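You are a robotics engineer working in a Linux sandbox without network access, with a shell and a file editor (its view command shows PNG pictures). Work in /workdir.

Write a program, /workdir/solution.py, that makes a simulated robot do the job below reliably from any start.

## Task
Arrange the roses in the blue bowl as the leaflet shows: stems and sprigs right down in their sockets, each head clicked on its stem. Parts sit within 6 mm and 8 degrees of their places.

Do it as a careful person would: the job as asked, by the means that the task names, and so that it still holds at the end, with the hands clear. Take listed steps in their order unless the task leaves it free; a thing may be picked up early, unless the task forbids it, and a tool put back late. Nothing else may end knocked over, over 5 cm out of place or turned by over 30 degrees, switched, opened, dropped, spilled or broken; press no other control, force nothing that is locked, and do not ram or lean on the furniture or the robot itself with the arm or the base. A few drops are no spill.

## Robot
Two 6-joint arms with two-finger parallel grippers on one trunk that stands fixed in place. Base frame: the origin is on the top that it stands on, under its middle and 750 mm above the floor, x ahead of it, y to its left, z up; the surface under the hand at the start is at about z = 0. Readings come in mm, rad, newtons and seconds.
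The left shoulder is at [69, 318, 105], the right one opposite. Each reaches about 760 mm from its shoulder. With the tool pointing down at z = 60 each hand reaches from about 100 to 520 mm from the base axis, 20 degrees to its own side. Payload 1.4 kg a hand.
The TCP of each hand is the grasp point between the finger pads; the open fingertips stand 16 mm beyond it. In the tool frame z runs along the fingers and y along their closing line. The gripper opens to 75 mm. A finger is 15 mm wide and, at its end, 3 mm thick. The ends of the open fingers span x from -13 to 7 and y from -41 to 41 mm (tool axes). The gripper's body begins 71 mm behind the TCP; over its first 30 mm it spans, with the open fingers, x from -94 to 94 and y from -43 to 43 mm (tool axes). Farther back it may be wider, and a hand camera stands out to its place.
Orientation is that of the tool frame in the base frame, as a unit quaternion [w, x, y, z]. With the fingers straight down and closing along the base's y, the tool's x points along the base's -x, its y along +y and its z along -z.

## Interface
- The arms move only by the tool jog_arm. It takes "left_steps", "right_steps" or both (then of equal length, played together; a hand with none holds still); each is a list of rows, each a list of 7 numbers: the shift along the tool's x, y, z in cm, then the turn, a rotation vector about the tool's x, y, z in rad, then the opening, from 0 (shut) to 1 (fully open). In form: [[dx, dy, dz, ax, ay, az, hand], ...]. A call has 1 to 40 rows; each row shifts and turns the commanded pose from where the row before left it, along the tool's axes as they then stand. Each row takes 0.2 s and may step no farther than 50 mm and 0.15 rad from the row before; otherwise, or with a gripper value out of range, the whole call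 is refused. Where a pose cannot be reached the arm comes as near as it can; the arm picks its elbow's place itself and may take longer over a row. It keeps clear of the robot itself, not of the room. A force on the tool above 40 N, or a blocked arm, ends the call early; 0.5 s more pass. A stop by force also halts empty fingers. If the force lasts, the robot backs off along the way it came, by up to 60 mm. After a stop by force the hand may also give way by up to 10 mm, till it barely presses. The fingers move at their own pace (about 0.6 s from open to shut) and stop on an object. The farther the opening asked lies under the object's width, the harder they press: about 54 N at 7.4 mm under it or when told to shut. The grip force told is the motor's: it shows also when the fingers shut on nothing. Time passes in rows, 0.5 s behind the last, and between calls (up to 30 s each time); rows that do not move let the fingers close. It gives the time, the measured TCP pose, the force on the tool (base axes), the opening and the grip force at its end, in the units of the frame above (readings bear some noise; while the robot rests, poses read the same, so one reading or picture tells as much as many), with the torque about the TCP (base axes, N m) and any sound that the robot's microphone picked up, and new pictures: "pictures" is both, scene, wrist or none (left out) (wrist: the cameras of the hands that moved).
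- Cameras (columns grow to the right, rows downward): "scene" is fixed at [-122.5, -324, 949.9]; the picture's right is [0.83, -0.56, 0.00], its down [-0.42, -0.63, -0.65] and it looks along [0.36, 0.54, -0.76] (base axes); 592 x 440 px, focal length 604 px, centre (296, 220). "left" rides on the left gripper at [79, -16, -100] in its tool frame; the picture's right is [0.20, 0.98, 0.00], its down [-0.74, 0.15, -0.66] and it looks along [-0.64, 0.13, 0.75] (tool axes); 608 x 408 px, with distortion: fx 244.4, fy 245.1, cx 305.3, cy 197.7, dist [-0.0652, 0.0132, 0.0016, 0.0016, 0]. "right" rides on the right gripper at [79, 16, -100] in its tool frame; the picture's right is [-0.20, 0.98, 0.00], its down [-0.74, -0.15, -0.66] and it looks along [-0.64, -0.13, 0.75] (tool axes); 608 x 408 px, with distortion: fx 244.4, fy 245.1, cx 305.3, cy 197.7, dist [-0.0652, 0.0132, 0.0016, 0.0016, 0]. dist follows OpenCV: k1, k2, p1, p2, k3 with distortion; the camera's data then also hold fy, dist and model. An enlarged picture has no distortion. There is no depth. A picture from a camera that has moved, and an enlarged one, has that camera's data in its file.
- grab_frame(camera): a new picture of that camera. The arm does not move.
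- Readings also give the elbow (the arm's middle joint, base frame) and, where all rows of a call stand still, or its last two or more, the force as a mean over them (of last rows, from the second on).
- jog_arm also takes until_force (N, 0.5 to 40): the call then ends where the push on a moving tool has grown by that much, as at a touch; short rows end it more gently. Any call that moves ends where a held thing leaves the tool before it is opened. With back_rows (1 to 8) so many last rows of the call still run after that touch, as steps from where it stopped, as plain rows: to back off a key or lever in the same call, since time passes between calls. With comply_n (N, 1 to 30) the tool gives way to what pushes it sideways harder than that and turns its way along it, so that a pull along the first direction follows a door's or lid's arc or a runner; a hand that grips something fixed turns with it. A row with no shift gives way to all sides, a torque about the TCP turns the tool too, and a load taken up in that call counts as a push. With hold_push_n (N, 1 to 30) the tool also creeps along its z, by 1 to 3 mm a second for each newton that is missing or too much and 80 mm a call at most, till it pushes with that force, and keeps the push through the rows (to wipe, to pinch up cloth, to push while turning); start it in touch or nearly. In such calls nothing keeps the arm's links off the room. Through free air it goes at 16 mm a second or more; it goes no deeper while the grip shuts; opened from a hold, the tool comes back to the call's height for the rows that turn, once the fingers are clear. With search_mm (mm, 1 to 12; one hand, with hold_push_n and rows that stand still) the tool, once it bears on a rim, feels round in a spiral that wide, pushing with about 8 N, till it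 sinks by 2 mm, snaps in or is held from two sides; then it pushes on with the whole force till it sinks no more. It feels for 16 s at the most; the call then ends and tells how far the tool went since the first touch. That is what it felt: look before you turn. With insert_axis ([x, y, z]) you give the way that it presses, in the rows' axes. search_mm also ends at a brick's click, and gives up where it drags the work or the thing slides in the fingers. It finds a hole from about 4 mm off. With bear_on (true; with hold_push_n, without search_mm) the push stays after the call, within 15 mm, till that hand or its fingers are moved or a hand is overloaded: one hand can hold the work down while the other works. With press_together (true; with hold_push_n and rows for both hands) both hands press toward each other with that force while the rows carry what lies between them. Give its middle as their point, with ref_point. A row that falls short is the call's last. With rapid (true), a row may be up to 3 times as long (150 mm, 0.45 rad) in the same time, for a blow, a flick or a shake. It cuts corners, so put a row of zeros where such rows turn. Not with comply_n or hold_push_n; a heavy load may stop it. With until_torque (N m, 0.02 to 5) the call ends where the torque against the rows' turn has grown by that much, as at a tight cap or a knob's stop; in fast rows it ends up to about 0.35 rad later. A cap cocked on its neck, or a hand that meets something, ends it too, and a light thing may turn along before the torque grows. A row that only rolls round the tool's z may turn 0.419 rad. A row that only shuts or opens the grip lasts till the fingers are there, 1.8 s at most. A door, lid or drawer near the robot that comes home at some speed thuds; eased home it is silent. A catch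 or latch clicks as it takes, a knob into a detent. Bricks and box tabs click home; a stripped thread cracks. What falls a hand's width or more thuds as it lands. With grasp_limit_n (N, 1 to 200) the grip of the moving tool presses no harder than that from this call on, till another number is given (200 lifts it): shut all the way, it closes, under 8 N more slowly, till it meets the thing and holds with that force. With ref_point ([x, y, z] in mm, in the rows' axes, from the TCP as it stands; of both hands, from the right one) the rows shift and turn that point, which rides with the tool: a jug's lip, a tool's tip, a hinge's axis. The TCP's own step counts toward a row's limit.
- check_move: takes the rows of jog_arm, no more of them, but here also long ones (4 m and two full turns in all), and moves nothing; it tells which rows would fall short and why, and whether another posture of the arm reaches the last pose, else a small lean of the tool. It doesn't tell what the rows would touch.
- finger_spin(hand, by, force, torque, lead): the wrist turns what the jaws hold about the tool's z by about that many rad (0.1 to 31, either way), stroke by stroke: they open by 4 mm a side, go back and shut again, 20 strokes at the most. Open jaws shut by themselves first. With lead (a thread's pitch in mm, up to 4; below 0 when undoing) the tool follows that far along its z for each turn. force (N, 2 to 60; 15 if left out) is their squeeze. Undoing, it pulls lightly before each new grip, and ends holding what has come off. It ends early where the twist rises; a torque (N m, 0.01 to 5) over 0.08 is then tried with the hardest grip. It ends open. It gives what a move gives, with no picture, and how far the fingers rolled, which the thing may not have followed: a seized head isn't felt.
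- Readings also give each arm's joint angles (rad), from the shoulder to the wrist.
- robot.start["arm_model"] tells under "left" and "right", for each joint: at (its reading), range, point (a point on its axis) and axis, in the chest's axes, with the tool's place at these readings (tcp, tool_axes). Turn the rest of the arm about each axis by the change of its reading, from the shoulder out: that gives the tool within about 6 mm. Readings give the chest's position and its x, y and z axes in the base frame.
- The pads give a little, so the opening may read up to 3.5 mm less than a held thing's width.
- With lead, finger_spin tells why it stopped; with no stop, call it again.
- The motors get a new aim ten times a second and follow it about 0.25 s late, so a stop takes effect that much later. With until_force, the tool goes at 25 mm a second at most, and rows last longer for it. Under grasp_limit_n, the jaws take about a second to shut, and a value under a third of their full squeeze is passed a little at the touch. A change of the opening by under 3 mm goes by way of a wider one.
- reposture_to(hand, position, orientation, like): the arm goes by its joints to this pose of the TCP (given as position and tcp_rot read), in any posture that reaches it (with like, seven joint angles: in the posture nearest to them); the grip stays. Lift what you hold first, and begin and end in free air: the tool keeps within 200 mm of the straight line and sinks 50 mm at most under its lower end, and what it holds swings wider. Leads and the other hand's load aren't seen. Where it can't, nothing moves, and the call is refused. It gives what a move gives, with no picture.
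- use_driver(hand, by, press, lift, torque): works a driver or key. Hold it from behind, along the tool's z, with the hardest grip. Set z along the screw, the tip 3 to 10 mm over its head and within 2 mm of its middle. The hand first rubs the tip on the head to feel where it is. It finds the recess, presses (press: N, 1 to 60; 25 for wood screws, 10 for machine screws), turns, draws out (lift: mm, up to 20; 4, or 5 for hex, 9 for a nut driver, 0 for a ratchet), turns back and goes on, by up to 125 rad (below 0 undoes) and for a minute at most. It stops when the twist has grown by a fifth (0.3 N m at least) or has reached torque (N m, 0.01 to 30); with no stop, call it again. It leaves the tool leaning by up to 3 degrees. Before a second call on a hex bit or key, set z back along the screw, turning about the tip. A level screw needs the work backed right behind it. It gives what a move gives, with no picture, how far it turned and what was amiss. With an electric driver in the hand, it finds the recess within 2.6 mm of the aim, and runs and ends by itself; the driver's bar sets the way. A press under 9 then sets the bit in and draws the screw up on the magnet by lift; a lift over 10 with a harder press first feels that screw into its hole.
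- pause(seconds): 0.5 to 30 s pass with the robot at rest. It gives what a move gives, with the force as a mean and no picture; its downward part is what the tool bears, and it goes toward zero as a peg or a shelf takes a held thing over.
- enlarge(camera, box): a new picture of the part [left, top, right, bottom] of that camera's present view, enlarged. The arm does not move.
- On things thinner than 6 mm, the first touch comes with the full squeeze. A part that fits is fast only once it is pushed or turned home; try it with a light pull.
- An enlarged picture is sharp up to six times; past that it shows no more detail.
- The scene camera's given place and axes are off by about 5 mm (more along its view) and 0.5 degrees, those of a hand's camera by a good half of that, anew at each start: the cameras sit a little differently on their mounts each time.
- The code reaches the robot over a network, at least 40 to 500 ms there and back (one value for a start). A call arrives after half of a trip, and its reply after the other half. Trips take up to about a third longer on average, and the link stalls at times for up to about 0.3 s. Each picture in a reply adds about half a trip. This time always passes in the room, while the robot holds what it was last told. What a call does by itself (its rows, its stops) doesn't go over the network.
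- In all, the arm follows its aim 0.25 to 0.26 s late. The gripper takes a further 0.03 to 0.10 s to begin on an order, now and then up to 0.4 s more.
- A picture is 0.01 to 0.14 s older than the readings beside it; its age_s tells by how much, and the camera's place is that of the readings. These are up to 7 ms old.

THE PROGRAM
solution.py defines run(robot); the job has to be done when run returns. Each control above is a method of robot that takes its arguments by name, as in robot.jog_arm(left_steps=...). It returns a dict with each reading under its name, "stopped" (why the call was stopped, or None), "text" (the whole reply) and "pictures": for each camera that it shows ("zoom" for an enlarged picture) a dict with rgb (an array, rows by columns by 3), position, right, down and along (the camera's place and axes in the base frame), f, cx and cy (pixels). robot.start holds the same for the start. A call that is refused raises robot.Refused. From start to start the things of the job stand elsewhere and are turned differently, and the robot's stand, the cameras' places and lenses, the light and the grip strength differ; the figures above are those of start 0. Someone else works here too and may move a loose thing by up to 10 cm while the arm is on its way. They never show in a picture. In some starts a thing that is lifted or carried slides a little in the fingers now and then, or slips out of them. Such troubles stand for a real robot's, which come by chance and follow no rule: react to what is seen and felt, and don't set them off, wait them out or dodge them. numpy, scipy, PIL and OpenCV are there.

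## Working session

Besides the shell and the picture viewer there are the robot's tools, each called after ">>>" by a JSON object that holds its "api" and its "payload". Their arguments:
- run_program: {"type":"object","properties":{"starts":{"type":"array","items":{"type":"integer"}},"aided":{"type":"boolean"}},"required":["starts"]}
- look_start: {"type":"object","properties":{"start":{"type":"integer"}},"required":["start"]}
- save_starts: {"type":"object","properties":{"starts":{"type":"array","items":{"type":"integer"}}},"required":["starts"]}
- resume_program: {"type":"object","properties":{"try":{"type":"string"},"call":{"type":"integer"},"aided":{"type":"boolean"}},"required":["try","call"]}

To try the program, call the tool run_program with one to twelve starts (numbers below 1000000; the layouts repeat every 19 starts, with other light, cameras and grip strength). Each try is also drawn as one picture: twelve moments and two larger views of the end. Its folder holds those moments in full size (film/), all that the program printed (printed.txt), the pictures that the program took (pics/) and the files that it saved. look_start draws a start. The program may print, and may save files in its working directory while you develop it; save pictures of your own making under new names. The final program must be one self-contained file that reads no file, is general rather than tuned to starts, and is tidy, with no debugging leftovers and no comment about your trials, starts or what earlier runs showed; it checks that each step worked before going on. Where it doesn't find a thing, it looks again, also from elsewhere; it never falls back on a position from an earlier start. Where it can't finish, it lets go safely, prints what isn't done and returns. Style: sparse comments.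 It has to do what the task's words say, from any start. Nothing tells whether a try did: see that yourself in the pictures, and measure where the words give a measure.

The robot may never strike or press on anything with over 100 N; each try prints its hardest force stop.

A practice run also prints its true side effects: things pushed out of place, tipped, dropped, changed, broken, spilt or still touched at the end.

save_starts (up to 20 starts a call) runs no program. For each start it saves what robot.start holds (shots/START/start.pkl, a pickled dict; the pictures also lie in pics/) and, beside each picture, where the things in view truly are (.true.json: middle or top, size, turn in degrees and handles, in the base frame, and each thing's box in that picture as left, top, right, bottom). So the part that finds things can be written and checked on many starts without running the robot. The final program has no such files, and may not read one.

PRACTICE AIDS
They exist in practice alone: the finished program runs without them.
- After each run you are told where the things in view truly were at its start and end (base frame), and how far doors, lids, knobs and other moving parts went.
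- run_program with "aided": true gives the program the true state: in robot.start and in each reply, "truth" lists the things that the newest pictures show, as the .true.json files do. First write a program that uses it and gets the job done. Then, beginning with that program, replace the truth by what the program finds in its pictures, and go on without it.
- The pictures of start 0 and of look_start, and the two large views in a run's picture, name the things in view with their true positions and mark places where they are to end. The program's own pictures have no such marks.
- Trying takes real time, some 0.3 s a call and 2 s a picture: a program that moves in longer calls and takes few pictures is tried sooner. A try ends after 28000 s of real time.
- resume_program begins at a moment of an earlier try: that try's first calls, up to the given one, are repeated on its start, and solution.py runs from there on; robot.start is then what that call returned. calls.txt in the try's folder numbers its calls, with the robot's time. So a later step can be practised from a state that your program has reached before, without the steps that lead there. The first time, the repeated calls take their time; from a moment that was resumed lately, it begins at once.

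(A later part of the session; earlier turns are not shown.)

View /tmp/a.png

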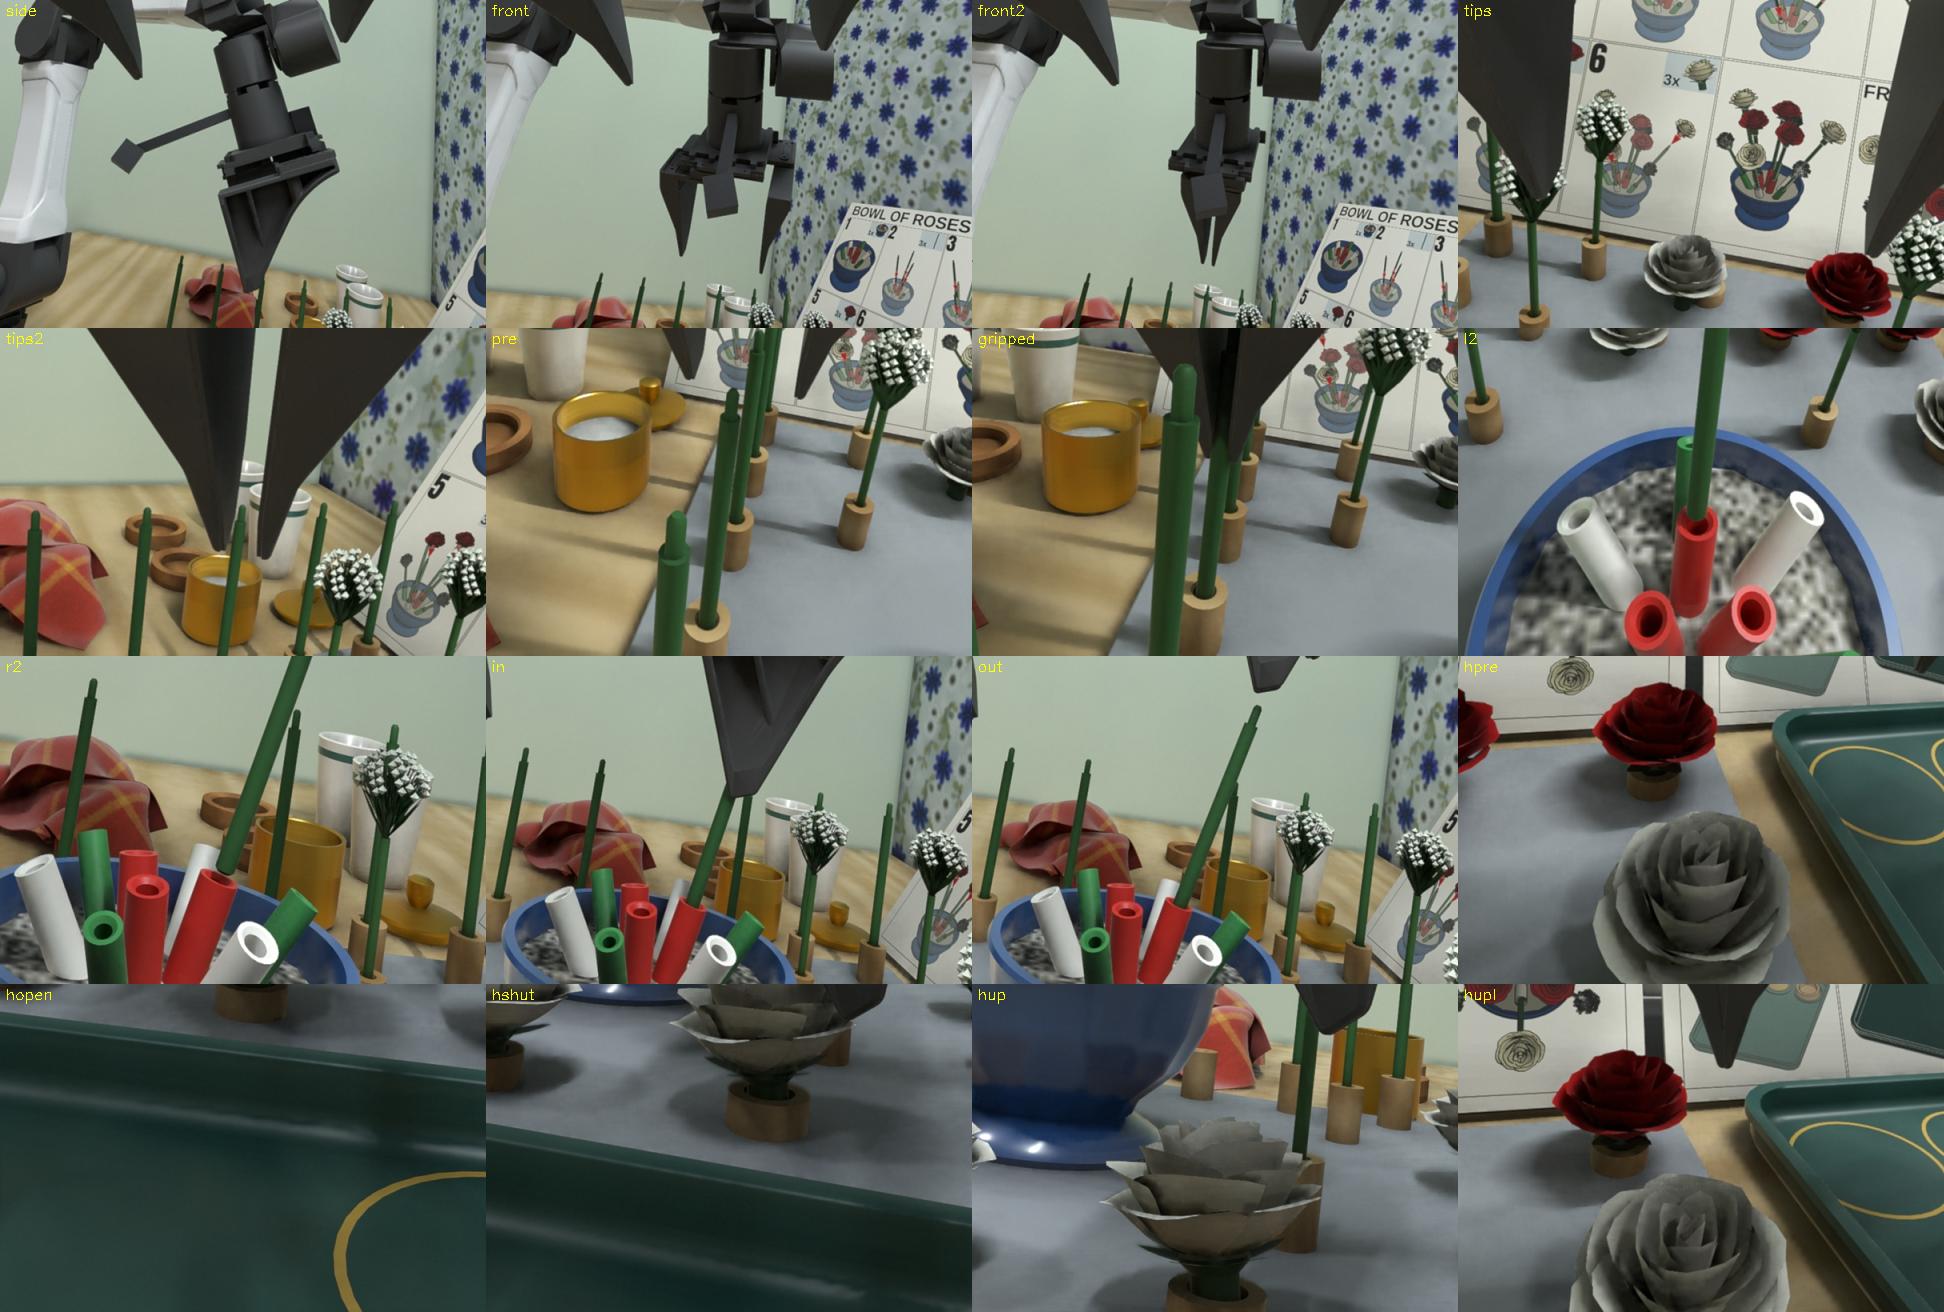

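```bash
cd /workdir; ls; ls src tools runs; wc -l src/*.py exp.py solution.py; cat src/a_base.py
```

```text
__pycache__
bowlfit.pkl
bowlfit.py
build.sh
dev.py
exp.py
kin.py
kinfit.py
main.py
pics
runs
shots
solution.py
src
start0
tools
vis.py
runs:
002_start0
003_start0
004_start0
004_start1
004_start13
004_start6
005_start0
005_start1
006_start0
007_start0

src:
a_base.py
b_arm.py
c_view.py

tools:
mont.py
stub.py
sv.py
  126 src/a_base.py
  161 src/b_arm.py
  291 src/c_view.py
   49 exp.py
   44 solution.py
  671 total
"""Arranges the roses in the blue bowl. The left hand works; the right hand's camera watches from the side.

Lengths are in mm. A part is a line: its foot and the unit axis from its foot to its top.
"""
from collections import namedtuple
from functools import cached_property

import cv2
import numpy as np
from scipy.ndimage import gaussian_filter1d, map_coordinates, maximum_filter
from scipy.optimize import least_squares
from scipy.spatial.transform import Rotation

cv2.setNumThreads(1)
norm = np.linalg.norm
DEG = np.pi / 180
EX, EY, UP = np.eye(3)


class Trouble(Exception):
    pass


# ---------------------------------------------------------------- geometry

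def vec(*x):
    return np.array(x, float)


def unit(v):
    return v / (norm(v, axis=-1, keepdims=True) + 1e-12)


def dot(a, b):
    return np.sum(a * b, axis=-1)


def across(v, axis):
    return v - dot(v, axis)[..., None] * axis


def angle(a, b):
    return np.arccos(np.clip(dot(unit(a), unit(b)), -1, 1))


def normals(axis):
    u = unit(np.cross(axis, UP if abs(axis[2]) < .9 else EX))
    return u, np.cross(axis, u)


def rot(w):
    w = np.asarray(w, float)
    return Rotation.from_rotvec(w.reshape(-1, 3)).as_matrix().reshape(w.shape + (3,))


def rotvec(R):
    return Rotation.from_matrix(R.reshape(-1, 3, 3)).as_rotvec().reshape(R.shape[:-1])


def turn_onto(a, b):
    return unit(np.cross(a, b)) * angle(a, b)


def frame(R=np.eye(3), p=np.zeros(3)):
    T = np.zeros(np.broadcast_shapes(np.shape(R)[:-2], np.shape(p)[:-1]) + (4, 4))
    T[..., :3, :3], T[..., :3, 3], T[..., 3, 3] = R, p, 1
    return T


def inverse(T):
    R = np.swapaxes(T[..., :3, :3], -1, -2)
    return frame(R, -(R @ T[..., :3, 3:])[..., 0])


def apply(T, p):
    return p @ T[:3, :3].T + T[:3, 3]


def screw(shift, turn=np.zeros(3), pivot=np.zeros(3)):
    R = rot(turn)
    return frame(R, pivot - R @ pivot + shift)


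def heading(a):
    return np.stack([np.cos(a), np.sin(a), 0 * a], -1)


class Line(namedtuple('Line', 'foot axis')):
    def at(self, s):
        return self.foot + np.multiply.outer(s, self.axis)

    def moved(self, T):
        return Line(apply(T, self.foot), T[:3, :3] @ self.axis)

    def slid(self, s):
        return Line(self.at(s), self.axis)

    def gap(self, p):
        return norm(across(p - self.foot, self.axis), axis=-1)


def capsule(a, b, radius):
    return np.r_[a, b, radius]


def capsule_gaps(points, capsules):
    """Distances from points (..., 3) to the skins of capsules (n, 7), as (..., n)."""
    a, u = capsules[:, :3], capsules[:, 3:6] - capsules[:, :3]
    uu = dot(u, u) + 1e-9
    along = points @ u.T - dot(a, u)
    t = np.clip(along / uu, 0, 1)
    square = dot(points, points)[..., None] - 2 * points @ a.T + dot(a, a) - 2 * t * along + t * t * uu
    return np.sqrt(np.maximum(square, 0)) - capsules[:, 6]


def screened(points, eye, capsules):
    """Which of the capsules stand between the eye and each point, as (points, capsules)."""
    sight = unit(eye - points)[:, None]
    length = norm(capsules[:, 3:6] - capsules[:, :3], axis=1)
    u = unit(capsules[:, 3:6] - capsules[:, :3])
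    w = points[:, None] - capsules[:, :3]
    k = dot(sight, u)
    t = np.clip((dot(w, u) - k * dot(w, sight)) / np.maximum(1 - k * k, 1e-6), 0, length)
    near = t[..., None] * u - w
    s = dot(near, sight)
    return (norm(near - s[..., None] * sight, axis=2) < capsules[:, 6]) & (s > 0) & (s < norm(eye - points, axis=1)[:, None])
```

```bash
cd /workdir; cat src/b_arm.py
```

```text
# ---------------------------------------------------------------- arms

class Arm:
    """One arm. Joint angles count from the square posture; 'true' poses come from a calibration by its camera."""

    JOINTS = [0, 1, 3, 4, 5, 6]
    SQUARE = vec(0, 0, 90, 0, 90, 0) * DEG
    AXES = np.array([UP, EY, EY, EY, -UP, EX])
    # joint zeros, sag of the three pitch joints, shift and turn of the base, shift and turn of the camera
    SPREAD = np.r_[vec(1, 1.2, 1.5, 3, 2.5, 3.5, .6, .6, .3) * DEG, 8, 8, 4, vec(.4, .4, .8) * DEG, 2, 2, 2, [.35 * DEG] * 3]
    WIGGLE = .012 * vec(1, 1, -1, 1, 1, 1)

    def __init__(self, robot, name):
        self.robot, self.name = robot, name
        model = robot.start['arm_model'][name]
        at, limits, points, axes = (np.array(model[k], float)[self.JOINTS] for k in ('at', 'range', 'point', 'axis'))
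        chest = np.array(robot.start['chest position'])
        T, self.pivots, self.sign = np.eye(4), np.zeros((6, 3)), np.ones(6)
        for i in range(6):
            self.pivots[i] = apply(T, points[i] + chest)
            self.sign[i] = np.sign(T[:3, :3] @ axes[i] @ self.AXES[i])
            T = T @ screw(0, unit(axes[i]) * (self.SQUARE[i] - at[i]), points[i] + chest)
        self.tool = frame(np.array([-UP, EY, EX]).T, apply(T, model['tcp'] + chest))
        self.pivots[:, 1] = self.tool[1, 3] = self.pivots[0, 1]
        self.pivots[4:, 2] = self.pivots[3, 2]
        self.limits = np.sort((limits - self.SQUARE[:, None]) * self.sign[:, None], axis=1)
        self.params, self.fixes, self.finger_fix = np.zeros(len(self.SPREAD)), [], None
        self.read(robot.start)
        self.mount = inverse(self.fk(self.q)) @ picture_pose(robot.start['pictures'][name])
        self.aim, self.opening = self.q.copy(), 75.

    def read(self, reply):
        q = (np.array(reply[self.name + '_joint angles'])[self.JOINTS] - self.SQUARE) * self.sign
        spots = self.fk(q + np.r_[np.zeros((1, 6)), 1e-5 * np.eye(6)])[:, :3, 3]
        self.q = q + np.linalg.pinv((spots[1:] - spots[0]).T / 1e-5) @ (reply[self.name + '_position'] - spots[0])
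        self.width = reply[self.name + '_gripper_width']
        self.force = np.array(reply[self.name + '_wrist_force'])

    def links(self, q):
        T, out = np.eye(4), []
        for i, (axis, pivot) in enumerate(zip(self.AXES, self.pivots)):
            K = np.cross(np.eye(3), axis)
            a = q[..., i, None, None]
            R = np.eye(3) + np.sin(a) * K + (1 - np.cos(a)) * (K @ K)
            T = T @ frame(R, pivot - R @ pivot)
            out.append(T)
        return out

    def fk(self, q):
        return self.links(q)[-1] @ self.tool

    def ik(self, T):
        """Joint angles for tool poses; NaN where the arm is too short."""
        base, shoulder, elbow, wrist, cross = self.pivots[:5]
        D = T @ inverse(self.tool)
        w = D[..., :3, :3] @ cross + D[..., :3, 3] - base
        yaw = np.arctan2(w[..., 1], w[..., 0])
        R = rot(-np.multiply.outer(yaw, UP)) @ D[..., :3, :3]
        pitch = np.arctan2(-R[..., 2, 0], R[..., 0, 0])
        pitch = np.where(pitch < -2, pitch + 2 * np.pi, pitch)
        x = np.hypot(w[..., 0], w[..., 1]) + base[0] - shoulder[0] - (cross - wrist)[0] * np.cos(pitch)
        z = w[..., 2] + base[2] - shoulder[2] + (cross - wrist)[0] * np.sin(pitch)
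        upper, fore = norm(elbow - shoulder), norm(wrist - elbow)
        with np.errstate(invalid='ignore'):
            bend = np.arccos((x * x + z * z - upper ** 2 - fore ** 2) / (2 * upper * fore))
        lift = np.arctan2(x, z) - np.arctan2(fore * np.sin(bend), upper + fore * np.cos(bend))
        bend = bend - np.arctan2((wrist - elbow)[0], (wrist - elbow)[2])
        side = -np.arcsin(np.clip(R[..., 1, 0], -1, 1))
        return np.stack([yaw, lift, bend, pitch - lift - bend, side, np.arctan2(-R[..., 1, 2], R[..., 1, 1])], -1)

    def margin(self, q):
        """How far the joints are from their limits and the elbow from straight, in rad."""
        room = np.minimum(q - self.limits[:, 0], self.limits[:, 1] - q).min(-1)
        return np.nan_to_num(np.minimum(room, q[..., 2] + 1.05), nan=-1)

    def bent(self, q, p):
        slant = np.cumsum(q[..., 1:4], -1)
        lever = np.stack([np.sin(slant[..., 0]), np.cos(slant[..., 1] - .24), np.cos(slant[..., 2])], -1)
        extra = np.zeros(np.broadcast_shapes(q.shape, p[..., :6].shape))
        extra[..., 1:4] = p[..., 6:9] * lever
        return q + p[..., :6] + extra

    def stand(self, p):
        R = rot(p[..., 12:15])
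        return frame(R, self.pivots[0] - R @ self.pivots[0] + p[..., 9:12])

    def true_pose(self, q, p=None):
        p = self.params if p is None else p
        return self.stand(p) @ self.fk(self.bent(q, p))

    def true_mount(self, p=None):
        p = self.params if p is None else p
        return self.mount @ frame(rot(p[..., 18:21]), p[..., 15:18])

    def joints_for(self, T):
        goal = self.ik(inverse(self.stand(self.params)) @ T)
        q = goal - self.params[:6]
        for _ in range(2):
            q = q + goal - self.bent(q, self.params)
        return q

    @property
    def pose(self):
        return self.true_pose(self.q)

    @property
    def camera(self):
        return self.pose @ self.true_mount()

    def learn(self, camera, pivot, covariance):
        """Adds a measured camera pose (covariance of shift and turn about pivot) and fits the calibration anew."""
        self.fixes.append((self.q, camera, pivot, covariance + np.diag(vec(*[.35] * 3, *[.12 * DEG] * 3) ** 2)))
        del self.fixes[10:-30]
        self.calibrate()

    def calibrate(self):
        q, cameras, pivots, covariances = (np.array(x) for x in zip(*self.fixes))
        weights = np.linalg.inv(np.linalg.cholesky(covariances))
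        n = len(self.SPREAD)
        for _ in range(3):
            p = self.params + np.r_[np.zeros((1, n)), 1e-3 * np.diag(self.SPREAD)]
            E = self.true_pose(q, p[:, None]) @ self.true_mount(p[:, None]) @ inverse(cameras)
            shift = (E[..., :3, :3] @ pivots[..., None])[..., 0] + E[..., :3, 3] - pivots
            r = (weights @ np.concatenate([shift, rotvec(E[..., :3, :3])], -1)[..., None])[..., 0]
            r = r / np.sqrt(1 + dot(r[0], r[0]) / 40)[:, None] ** (len(q) > 3)
            r = np.c_[r.reshape(n + 1, -1), p / self.SPREAD]
            if self.finger_fix is not None:
                r = np.c_[r, self.finger_fix(self.true_mount(p))]
            self.params = self.params - np.linalg.lstsq((r[1:] - r[0]).T / 1e-3, r[0], rcond=None)[0] * self.SPREAD

    def play(self, path, **options):
        """Commands joint angles, one set a row."""
        for k in range(0, len(path), 40):
            chunk = np.array(path[k:k + 40])
            T = self.fk(np.r_[[self.aim], chunk])
            D = inverse(T[:-1]) @ T[1:]
            rows = np.c_[D[:, :3, 3] / 10, rotvec(D[:, :3, :3]), np.full(len(D), self.opening / 75)]
            reply = self.robot.jog_arm(**{self.name + '_steps': rows.tolist()}, **options)
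            self.read(reply)
            self.aim = chunk[-1]
            if reply['stopped']:
                self.aim = self.q.copy()
                break
        return reply

    def between(self, a, b, pace=1.):
        T = self.fk(a + np.linspace(0, 1, 9)[:, None] * (b - a))
        D = inverse(T[:-1]) @ T[1:]
        size = max(norm(D[:, :3, 3], axis=1).max() / 45, norm(rotvec(D[:, :3, :3]), axis=1).max() / .135)
        n = int(8 * size / pace) + 1
        return list(a + np.arange(1, n + 1)[:, None] / n * (b - a))

    def wiggle(self, q, rows=6):
        """Rows that shake the joints out of their friction, so that they come to rest on q."""
        return [q + self.WIGGLE * (-1) ** k * (1 - k / rows) for k in range(rows)] + [q]

    def grip(self, opening, **options):
        self.opening = float(np.clip(opening, 0, 75))
        return self.play([self.aim], **options)
```

```bash
cd /workdir; cat src/c_view.py
```

```text
# ---------------------------------------------------------------- pictures

def picture_pose(picture):
    R = Rotation.from_matrix(np.c_[picture['right'], picture['down'], picture['along']]).as_matrix()
    return frame(R, picture['position'])


class View:
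    """An undistorted picture with its camera's true pose, and maps of the colours that matter."""

    def __init__(self, picture, pose, gains=1.):
        self.rgb, self.f, self.pose, self.gains = picture['rgb'], picture['f'], pose, gains
        self.centre = vec(picture['cx'], picture['cy']) - .5
        self.size = vec(*self.rgb.shape[1::-1])
        self.screens = np.zeros((0, 7))

    @property
    def eye(self):
        return self.pose[:3, 3]

    def pixel(self, points, pose=None):
        pose = self.pose if pose is None else pose
        c = (points - pose[:3, 3]) @ pose[:3, :3]
        return self.f * c[..., :2] / np.maximum(c[..., 2:], 1) + self.centre

    def scale(self, points):
        return self.f / np.maximum((points - self.eye) @ self.pose[:3, 2], 1)

    def ray(self, pixels):
        xy = (pixels - self.centre) / self.f
        return unit(xy @ self.pose[:3, :2].T + self.pose[:3, 2])

    def on_level(self, pixels, z):
        d = self.ray(pixels)
        return self.eye + d * ((z - self.eye[2]) / d[..., 2])[..., None]

    def contains(self, pixels, border=2):
        return np.all((pixels > border) & (pixels < self.size - 1 - border), axis=-1)

    def sees(self, points):
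        return self.contains(self.pixel(points)) & ~screened(points, self.eye, self.screens).any(1)

    def sample(self, image, pixels):
        return map_coordinates(image, [pixels[..., 1], pixels[..., 0]], order=1, mode='nearest')

    @cached_property
    def planes(self):
        r, g, b = cv2.split(cv2.GaussianBlur(self.rgb.astype(np.float32), (0, 0), .6) * np.float32(self.gains))
        return r, g, b, r + g + b + 30

    @cached_property
    def red(self):
        r, g, b, total = self.planes
        return np.clip((r - np.maximum(g, b)) / total * 4 - .3, 0, 1)

    @cached_property
    def green(self):
        r, g, b, total = self.planes
        return np.clip((g - np.maximum(r, b)) / total * 7, 0, 1)

    @cached_property
    def blue(self):
        r, g, b, total = self.planes
        return np.clip((b - r) / total * 5 - .2, 0, 1)

    @cached_property
    def white(self):
        r, g, b, total = self.planes
        return np.minimum(np.minimum(r, g), b) / 160

    @cached_property
    def light(self):
        return np.log(self.planes[3])

    @cached_property
    def dark(self):
        return -self.light

    def edges(self, points, outward, tangents, maps, reach, least=.12):
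        """Looks along each outline point's normal, reach mm either way, for the fall of its colour map."""
        at = self.pixel(points)
        n = unit((self.pixel(points + .1 * tangents) - at)[:, ::-1] * [1, -1])
        n *= np.sign(dot(n, self.pixel(points + .1 * outward) - at))[:, None]
        span = max(reach * np.median(self.scale(points)), 2)
        step = max(.5, span / 20)
        offsets = np.arange(-span - 3 * step, span + 3.1 * step, step)
        probes = at[:, None] + offsets[:, None] * n[:, None]
        profile = np.zeros(probes.shape[:2])
        for name in set(maps):
            profile[maps == name] = self.sample(getattr(self, name), probes[maps == name])
        blur = max(.8, span / 8) / step
        fall = -2.5 * blur * gaussian_filter1d(profile, blur, axis=1, order=1, mode='nearest')
        k = np.argmax((fall * np.exp(-.5 * (offsets / span) ** 2))[:, 1:-1], 1) + 1
        a, b, c = (fall[np.arange(len(k)), k + j] for j in (-1, 0, 1))
        d = offsets[k] + step * np.clip((a - c) / (2 * np.minimum(a - 2 * b + c, -1e-9)), -1, 1)
        good = (b > least) & (abs(d) < span) & self.contains(at, span / 2 + 2)
        return at + n * d[:, None], n, good * np.clip(b / .4, 0, 1)


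# ---------------------------------------------------------------- the bowl

Socket = namedtuple('Socket', 'colour line radius bore')
BOARD_Z, RIM_Z, RIM_OUT, RIM_IN = 8., 78.6, 62., 57.8
BOWL_MIDDLE = vec(0, 0, 85)


def bowl_sockets():
    """The sockets in the bowl's own frame; each line starts at the mouth and points out of it."""
    rings = (('red', 16.2, 96.8, 12, 6.08, 3.85, 0), ('white', 42., 93.8, 30, 6.45, 4.1, 60), ('green', 44.9, 93.8, 30, 5.15, 3.1, 0))
    return [Socket(colour, Line(out * spread + z * UP, out * np.sin(lean * DEG) + UP * np.cos(lean * DEG)), radius, bore)
            for colour, spread, z, lean, radius, bore, first in rings for out in heading((first + vec(0, 120, 240)) * DEG)]


SOCKETS = bowl_sockets()
TUBES = np.array([capsule(s.line.at(-2), s.line.at(-40), s.radius + .7) for s in SOCKETS])


def bowl_outline(eye):
    """The visible edges of the bowl, in its own frame: points, outward normals, tangents and colour maps."""
    pieces = []

    def add(points, outward, tangents, colour, keep, tube=-1):
        n = len(points)
        pieces.append([np.broadcast_to(x, (n, 3))[keep] for x in (points, outward, tangents)]
                      + [np.full(n, x)[keep] for x in (colour, tube)])

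    def over_rim(points):
        sight = unit(eye - points)
        return norm((points + sight * ((RIM_Z - points[:, 2:]) / sight[:, 2:]))[:, :2], axis=1)

    out = heading(np.arange(0, 360, 4) * DEG)
    along = np.cross(UP, out)
    sight = unit(eye - out * RIM_OUT - RIM_Z * UP)
    add(out * RIM_OUT + RIM_Z * UP, out, along, 'blue', dot(sight, out) < .45 * abs(sight[:, 2]))
    add(out * RIM_IN + RIM_Z * UP, -out, along, 'blue', (dot(sight, out) > 0) & (sight[:, 2] > .1))
    foot = out * 45.7 + 11.4 * UP
    add(foot, out, along, 'blue', (over_rim(foot) > RIM_OUT + 6) & (dot(eye - foot, out) > 0))
    ring = heading(np.arange(16) * np.pi / 8)[:, :2]
    for i, (colour, line, radius, bore) in enumerate(SOCKETS):
        out = ring @ normals(line.axis)
        along, sight = np.cross(line.axis, out), unit(eye - line.foot)
        top = sight @ line.axis
        add(line.foot + out * radius, out, along, colour, (out @ sight < 0) & (top > -.05), i)
        add(line.foot + out * bore, -out, along, 'light', (out @ sight > 0) & (top > .4), i)
        toward = across(eye - line.foot, line.axis)
        k = min(radius / norm(toward), 1)
        for sign in (1, -1):
            side = sign * np.cross(line.axis, unit(toward)) * np.sqrt(1 - k * k) + unit(toward) * k
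            points = line.at(-np.linspace(2, 23, 8)) + side * radius
            add(points, side, line.axis, colour, ((points[:, 2] > RIM_Z) | (over_rim(points) < RIM_IN - 1)) & (top < .95), i)
    points, outward, tangents, maps, tube = (np.concatenate(x) for x in zip(*pieces))
    keep = ~(screened(points, eye, TUBES) & (tube[:, None] != np.arange(9))).any(1)
    return points[keep], outward[keep], tangents[keep], maps[keep]


def placed_outline(view, bowl):
    points, outward, tangents, maps = bowl_outline(apply(inverse(bowl), view.eye))
    return apply(bowl, points), outward @ bowl[:3, :3].T, tangents @ bowl[:3, :3].T, maps


def match_bowl(view, bowl, reach):
    """The picture shift that lays the bowl's outline best on its colours, and its score."""
    points, outward, _, maps = placed_outline(view, bowl)
    scale = view.scale(apply(bowl, BOWL_MIDDLE))
    grid = np.arange(-reach, reach + .1, 1.5) * scale
    shifts = np.stack(np.meshgrid(grid, grid), -1).reshape(-1, 2)
    score = np.zeros(len(shifts))
    for name, weight in (('red', 1), ('green', 1), ('blue', 1), ('white', .7)):
        image = cv2.GaussianBlur(getattr(view, name), (0, 0), scale)
        for sign in (1, -1):
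            at = view.pixel((points - 2 * sign * outward)[maps == name]) + shifts[:, None]
            at = np.clip(at + .5, 0, view.size - 1).astype(int)
            score += sign * weight * image[at[..., 1], at[..., 0]].sum(1)
    return score.max(), shifts[score.argmax()]


def swing_to_bowl(view, bowl, reach):
    """Turns a roughly known camera till the bowl lies where the picture shows it."""
    middle, start, tries = apply(bowl, BOWL_MIDDLE), view.pose, []
    sight = unit(middle - view.eye)
    for roll in (-.09, -.045, 0, .045, .09):
        for nearer in (-12, 0, 12):
            view.pose = screw(sight * nearer, sight * roll, start[:3, 3]) @ start
            tries.append((*match_bowl(view, bowl, reach), view.pose))
    _, shift, view.pose = max(tries, key=lambda t: t[0])
    at = view.pixel(middle)
    view.pose = screw(0, turn_onto(view.ray(at + shift), view.ray(at)), view.eye) @ view.pose


def register(view, bowl, reaches=(2.5, 1.5, 1), spread=(3, 1.5)):
    """Moves the view's pose till the bowl's edges fit. Gives its covariance about the bowl's middle, or None."""
    middle, start = apply(bowl, BOWL_MIDDLE), view.pose
    prior = np.diag(np.repeat([spread[0], spread[1] * DEG], 3) ** -2.)
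    x = np.zeros(6)
    for reach in reaches:
        outline = placed_outline(view, bowl)
        seen = view.sees(outline[0])
        if seen.sum() < 40:
            view.pose = start
            return None
        points, outward, tangents, maps = (a[seen] for a in outline)
        found, n, strength = view.edges(points, outward, tangents, maps, reach)
        scale = view.scale(points)
        for _ in range(3):
            r = np.array([dot(view.pixel(points, screw(y[:3], y[3:], middle) @ start) - found, n) / scale
                          for y in x + np.r_[np.zeros((1, 6)), 1e-4 * np.eye(6)]])
            J, r = (r[1:] - r[0]).T / 1e-4, r[0]
            w = strength / (1 + (r / (reach / 4)) ** 2) / .6 ** 2
            information = J.T @ (J * w[:, None]) + prior
            x = x - np.linalg.solve(information, J.T @ (w * r) + prior @ x)
        view.pose = screw(x[:3], x[3:], middle) @ start
    fits = (strength > 0) & (abs(r) < np.maximum(.35, .8 / scale))
    if fits.mean() < .5 or fits.sum() < 40:
        view.pose = start
        return None
    return np.linalg.inv(information - .99 * prior)


# ---------------------------------------------------------------- rods

def trace_rod(view, line, radius, span, reach, colour='green', swing=None):
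    """Finds a rod near the line, between two distances along it.

    Gives (distance along, side direction, offset that way) for both ends of the part seen, or None.
    """
    s = np.linspace(*span, 25)
    points = line.at(s)
    side = unit(np.cross(line.axis, view.eye - line.foot))
    seen = view.sees(points)
    if seen.sum() < 6:
        return None
    s, points = s[seen], points[seen]
    step = .25
    offsets = np.arange(-reach - radius - 2, reach + radius + 2.01, step)
    strip = view.sample(getattr(view, colour), view.pixel(points[:, None] + offsets[:, None] * side))
    blur = max(.35, .8 / np.median(view.scale(points))) / step
    slope = 2.5 * blur * gaussian_filter1d(strip, blur, axis=1, order=1, mode='nearest')
    k = int(round(radius / step))
    left, right = np.clip(slope[:, :-2 * k], -.2, .4), np.clip(-slope[:, 2 * k:], -.2, .4)
    ridge, middles = (left + right) / 2 + np.minimum(left, right) / 2, offsets[k:-k]
    u = (s - s.mean()) / (s[-1] - s[0])
    swing = min(2 * reach, (swing or .2) * (s[-1] - s[0]))
    swings = np.arange(-swing, swing + .01, 2 * step)
    index = np.arange(len(middles))[:, None, None] + np.rint(swings[:, None] * u / step).astype(int)
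    score = ridge[np.arange(len(s)), np.clip(index, 0, len(middles) - 1)].mean(2)
    liked = score * (1 - .3 * (middles[:, None] / reach) ** 2 - .15 * (swings / swing) ** 2)
    i, j = np.unravel_index(liked.argmax(), liked.shape)
    if score[i, j] < .15:
        return None
    middle = points + np.outer(middles[i] + swings[j] * u, side)
    signs, u2 = np.repeat([1., -1.], len(s)), np.tile(u, 2)
    outward = np.outer(signs, side)
    skin = np.tile(middle, (2, 1)) + outward * radius
    found, n, strength = view.edges(skin, outward, line.axis, np.full(len(skin), colour), .9)
    at = view.pixel(skin)
    r = dot(found - at, n) / dot(view.pixel(skin + side) - at, n)
    J, x = np.c_[np.ones(len(r)), u2, signs], np.zeros(3)
    for _ in range(4):
        w = strength / (1 + ((r - J @ x) / .2) ** 2)
        x = np.linalg.solve(J.T @ (J * w[:, None]) + np.diag([.1, .05, 1]), J.T @ (w * r))
    if min(w[signs > 0].sum(), w[signs < 0].sum()) < .15 * len(s):
        return None
    return [(s[e], side, middles[i] + x[0] + (swings[j] + x[1]) * u[e]) for e in (0, -1)]


def bend_line(line, marks, pivot, spread, tilt):
    """The likeliest line, given marks (distance along, direction, offset[, error]) and its spreads at the pivot."""
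    u, v = normals(line.axis)
    rows, values = list(np.diag([1 / spread, 1 / spread, 1 / tilt, 1 / tilt])), [0] * 4
    for s, side, offset, *error in marks:
        error = error[0] if error else .15
        rows.append(np.kron([1, s - pivot], [side @ u, side @ v]) / error)
        values.append(offset / error)
    a, b, c, d = np.linalg.lstsq(np.array(rows), np.array(values), rcond=None)[0]
    axis = unit(line.axis + c * u + d * v)
    return Line(line.at(pivot) + a * u + b * v - pivot * axis, axis)


def rod_end(view, line, s, way, reach, colour='green', width=1.):
    """Where, within reach of s, the rod ends in that way (+1 or -1) along the line; None if no end shows."""
    t = s + way * np.arange(-reach - 2, reach + 2.01, .25)
    side = unit(np.cross(line.axis, view.eye - line.foot))
    points = line.at(t)
    if view.sees(points[::4]).mean() < .6:
        return None
    profile = view.sample(getattr(view, colour), view.pixel(points[:, None] + np.outer([-width, 0, width], side))).mean(1)
    fall = -7.5 * gaussian_filter1d(profile, 3, order=1, mode='nearest') * view.contains(view.pixel(points))
    k = np.argmax(fall * (1 - .4 * ((t - s) / (reach + 2)) ** 2))
    return t[k] if fall[k] > .15 and abs(t[k] - s) <= reach else None
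```

```bash
cd /workdir; cat exp.py; cat solution.py; cat runs/007_start0/calls.txt | tail -30; cat runs/007_start0/printed.txt | tail -40
```

```text
from main import *
import main,pickle,time
np.set_printoptions(precision=2,suppress=True,linewidth=160)
def gpose(line,s,beta,e):
    e=unit(across(e,line.axis)); x=-line.axis*np.sin(beta*DEG)+e*np.cos(beta*DEG); z=-line.axis*np.cos(beta*DEG)-e*np.sin(beta*DEG)
    return frame(np.c_[x,np.cross(z,x),z],line.at(s))
class X:
    def __init__(s,robot):
        s.r=robot; s.L=Arm(robot,'left'); s.R=Arm(robot,'right'); s.views={}; s.f=open('out.txt','w')
        s.truth=robot.start['truth']; st=[t['centre'] for t in s.truth if t['name']=='rose stem']
        s.B=vec(min(x[0] for x in st)+75,st[0][1]-155,0); s.bowl=frame(p=s.B); s.mid=s.B+BOWL_MIDDLE
    def p(s,*a): print(*a,file=s.f,flush=True)
    def go(s,a,T,pace=1,wig=False,**kw):
        q=a.joints_for(T); s.p('UNREACH',q) if a.margin(q)<0 else 0
        return a.play(a.between(a.aim,q,pace)+(a.wiggle(q) if wig else []),**kw)
    def lin(s,a,T,step=10,wig=False,**kw):
        T0=a.true_pose(a.aim); n=int(norm(T[:3,3]-T0[:3,3])/step)+1; w=rotvec(T[:3,:3]@T0[:3,:3].T); u=np.arange(1,n+1)[:,None]/n
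        qs=a.joints_for(frame(rot(w*u)@T0[:3,:3],T0[:3,3]+u*(T[:3,3]-T0[:3,3]))); s.p('UNREACH lin',qs[-1]) if a.margin(qs).min()<0 else 0
        return a.play(list(qs)+(a.wiggle(qs[-1]) if wig else []),**kw)
    def look(s,a,P,rad,tag=None):
        raw=s.r.start['pictures'][a.name]; C=a.camera; c=(P-C[:3,3])@C[:3,:3]; H,W=raw['rgb'].shape[:2]
        u,v=cv2.projectPoints(c[None],np.zeros(3),np.zeros(3),np.array([[raw['f'],0,raw['cx']],[0,raw['fy'],raw['cy']],[0,0,1]]),raw['dist'])[0].ravel()
        h=np.clip(raw['f']*rad/c[2],H/12,H/2); w=h*W/H; u=np.clip(u,w,W-w); v=np.clip(v,h,H-h)
        pic=s.r.enlarge(camera=a.name,box=[float(x) for x in (u-w,v-h,u+w,v+h)])['pictures']['zoom']; V=View(pic,C)
        if tag: s.views[tag]=(pic,V,s.L.pose)
        return V
    def fix(s,a,V,coarse=False):
        if coarse: swing_to_bowl(V,s.bowl,40 if not a.fixes else 15)
        p0=V.pose; c=register(V,s.bowl,(4,3,2,1.5,1),(20,8)) if coarse else register(V,s.bowl,(3,2,1))
        s.p('fix',a.name,c is not None,apply(V.pose@inverse(p0),s.mid)-s.mid)
        if c is not None: a.learn(V.pose,s.mid,c)
    def obs(s,P,az,el,dist,row=100):
        a=s.R; eye=P-heading(az*DEG)*dist*np.cos(el*DEG)+UP*dist*np.sin(el*DEG); d=unit(P-eye); best=None
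        for roll in np.arange(-40,41,10):
          for col in (-.4,-.2,0,.2,.4):
            dn=unit(across(UP,d)); R=rot(d*roll*DEG)@np.c_[np.cross(dn,d),dn,d]@rot(turn_onto(unit(vec(col,(row-198)/245,1)),UP))
            T=frame(R,eye)@inverse(a.true_mount()); m=min(a.margin(a.joints_for(T)),.25)-abs(roll+10)*.002-abs(col)*.1
            if best is None or m>best[0]: best=(m,T)
        s.go(a,best[1])
    def calib(s):
        L=s.L; L.play(L.between(L.aim,L.aim-vec(0,.35,0,0,0,0)))
        s.go(L,gpose(Line(s.B+[-20,150,240],UP),0,35,-EX))
        for k,(d,b,e) in enumerate([((-50,0,205),22,(-1,.3,0)),((-70,0,200),40,(-1,-.3,0)),((-30,10,205),22,(-1,1.2,0))]):
            s.go(L,gpose(Line(s.B+d,UP),0,b,vec(*e))); s.fix(L,s.look(L,s.mid,75 if k else 90),k<2)
        R=s.R; s.go(R,gpose(Line(vec(380,-290,230),UP),0,35,-EX))
        for k,(az,el,di) in enumerate([(65,25,300),(95,25,280),(80,15,300)]):
            s.obs(s.mid,az,el,di); s.fix(R,s.look(R,s.mid,65 if k else 100),k<2)
    def save(s):
        pickle.dump({k:(p,v.pose,T) for k,(p,v,T) in s.views.items()},open('views.pkl','wb'))
import sys
sys.path.insert(0,'/workdir')
from exp import *
def run(robot):
    s=X(robot)
    try: job(s)
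    finally: s.save()
def job(s):
    L,R=s.L,s.R; s.calib()
    s.go(L,gpose(Line(s.B+[0,0,190],UP),0,25,-EX))
    P=apply(L.pose,vec(-20,0,-80)); s.obs(P,90,5,400); s.look(R,P,150,'side')
    s.look(L,apply(L.pose,vec(0,0,0)),35,'tips')
    s.go(L,gpose(Line(s.B+[0,0,190],UP),0,35,vec(-.7,-1,0))); P=apply(L.pose,vec(-20,0,-80)); s.obs(P,65,-5,380); s.look(R,P,150,'front')
    L.grip(8); s.look(R,P,150,'front2'); s.look(L,apply(L.pose,vec(0,0,0)),35,'tips2')
    s.obs(s.mid+[0,0,30],80,15,300)
    stem=Line(s.B+[29,155,8],UP); L.opening=30; b=30; g=95
    s.go(L,gpose(stem,g+100,b,-EX)); s.lin(L,gpose(stem,g+45,b,-EX),20,True)
    V=s.look(L,stem.at(90),50,'pre'); m=trace_rod(V,stem,3,(35,110),8); s.p('stem',m); stem=bend_line(stem,m,80,3,.005)
    s.lin(L,gpose(stem,g,b,-EX),12,True); r=L.grip(0); s.p('grip',L.width,r['left_grasp_force'],L.force); s.look(L,stem.at(70),50,'gripped')
    held=stem.moved(inverse(L.pose)); s.lin(L,screw(UP*110)@L.pose,12)
    so=SOCKETS[0].line.moved(s.bowl)
    T=gpose(so,g+12,b,vec(-1,.3,0)); s.go(L,screw(UP*20)@T); s.lin(L,T,10,True)
    for it,gap in enumerate((6,3,3)):
        ln=held.moved(L.pose); Vs=[s.look(L,so.at(15),45,f'l{it}'),s.look(R,so.at(20),50,f'r{it}')]; marks=[]
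        for a,V in zip((L,R),Vs):
            V.screens=np.array([capsule(ln.foot,ln.at(122),5)]); s.fix(a,V); V.screens=np.zeros((0,7))
        ln=held.moved(L.pose)
        for V in Vs:
            m=trace_rod(V,ln,3,(4,65),7); s.p(m); marks+=m or []
        ln=bend_line(ln,marks,g,3,.05); e=rod_end(Vs[1],ln,0,-1,8); s.p('end',e); ln=ln.slid(e or 0)
        held=ln.moved(inverse(L.pose)); s.p('held',held,'lat',across(ln.foot-so.foot,so.axis),(ln.foot-so.foot)@so.axis,angle(ln.axis,so.axis)/DEG)
        T=screw(so.at(gap)-ln.foot,turn_onto(ln.axis,so.axis),ln.foot)@L.pose
        q=L.joints_for(T); L.play(L.wiggle(q+(L.aim-L.q)*(it>0)*.7))
    for k in range(12):
        T=screw(-so.axis*4)@L.true_pose(L.aim); r=s.lin(L,T,2.1); ln=held.moved(L.pose)
        s.p(k,'lat',across(ln.foot-so.foot,so.axis),round((ln.foot-so.foot)@so.axis,1),'cmd',round((held.moved(T).foot-so.foot)@so.axis,1),L.force,r['stopped'],r['text'].split('\n')[-1] if 'chest axes' not in r['text'].split('\n')[-1] else '',set(r)-set(s.r.start))
        if (ln.foot-held.moved(T).foot)@so.axis>8: break
    s.look(R,so.at(40),70,'in'); s.lin(L,L.pose); L.grip(16); s.lin(L,screw(so.axis*50)@L.pose); V=s.look(R,so.at(40),70,'out')
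    m=trace_rod(V,so,3,(5,70),5); ln=bend_line(so,m,0,1,.03); s.p(m,'top',rod_end(V,ln,85,1,20,width=.5))
    head=Line(s.B+[96,-152,8],UP); L.opening=75; e=vec(-1,.6,0)
    s.obs(head.at(40),100,15,230)
    s.go(L,gpose(head,200,b,e)); s.lin(L,gpose(head,70,b,e),25,True); s.look(L,head.at(25),40,'hpre')
    s.lin(L,gpose(head,28,b,e),12,True); s.look(R,head.at(25),40,'hopen'); r=L.grip(0); s.p('grip',L.width,r['left_grasp_force'],L.force); s.look(R,head.at(25),40,'hshut')
    s.lin(L,screw(UP*40)@L.pose); s.look(R,head.at(60),35,'hup'); s.look(L,head.at(60),35,'hupl'); s.p(L.width)
41 53.1 s jog_arm
42 53.2 s enlarge
43 53.3 s enlarge
44 55.5 s jog_arm
45 56.5 s jog_arm
46 57.4 s jog_arm
47 58.4 s jog_arm
48 59.3 s jog_arm
49 60.3 s jog_arm
50 61.2 s jog_arm
51 62.2 s jog_arm
52 63.1 s jog_arm
53 64.1 s jog_arm
54 65.0 s jog_arm
55 65.1 s enlarge
56 65.9 s jog_arm
57 66.8 s jog_arm
58 68.6 s jog_arm
59 68.6 s enlarge
60 70.4 s jog_arm
61 71.8 s jog_arm
62 74.9 s jog_arm
63 75.0 s enlarge
64 77.8 s jog_arm
65 77.8 s enlarge
66 79.0 s jog_arm
67 79.0 s enlarge
68 81.0 s jog_arm
69 81.1 s enlarge
70 81.2 s enlarge
```

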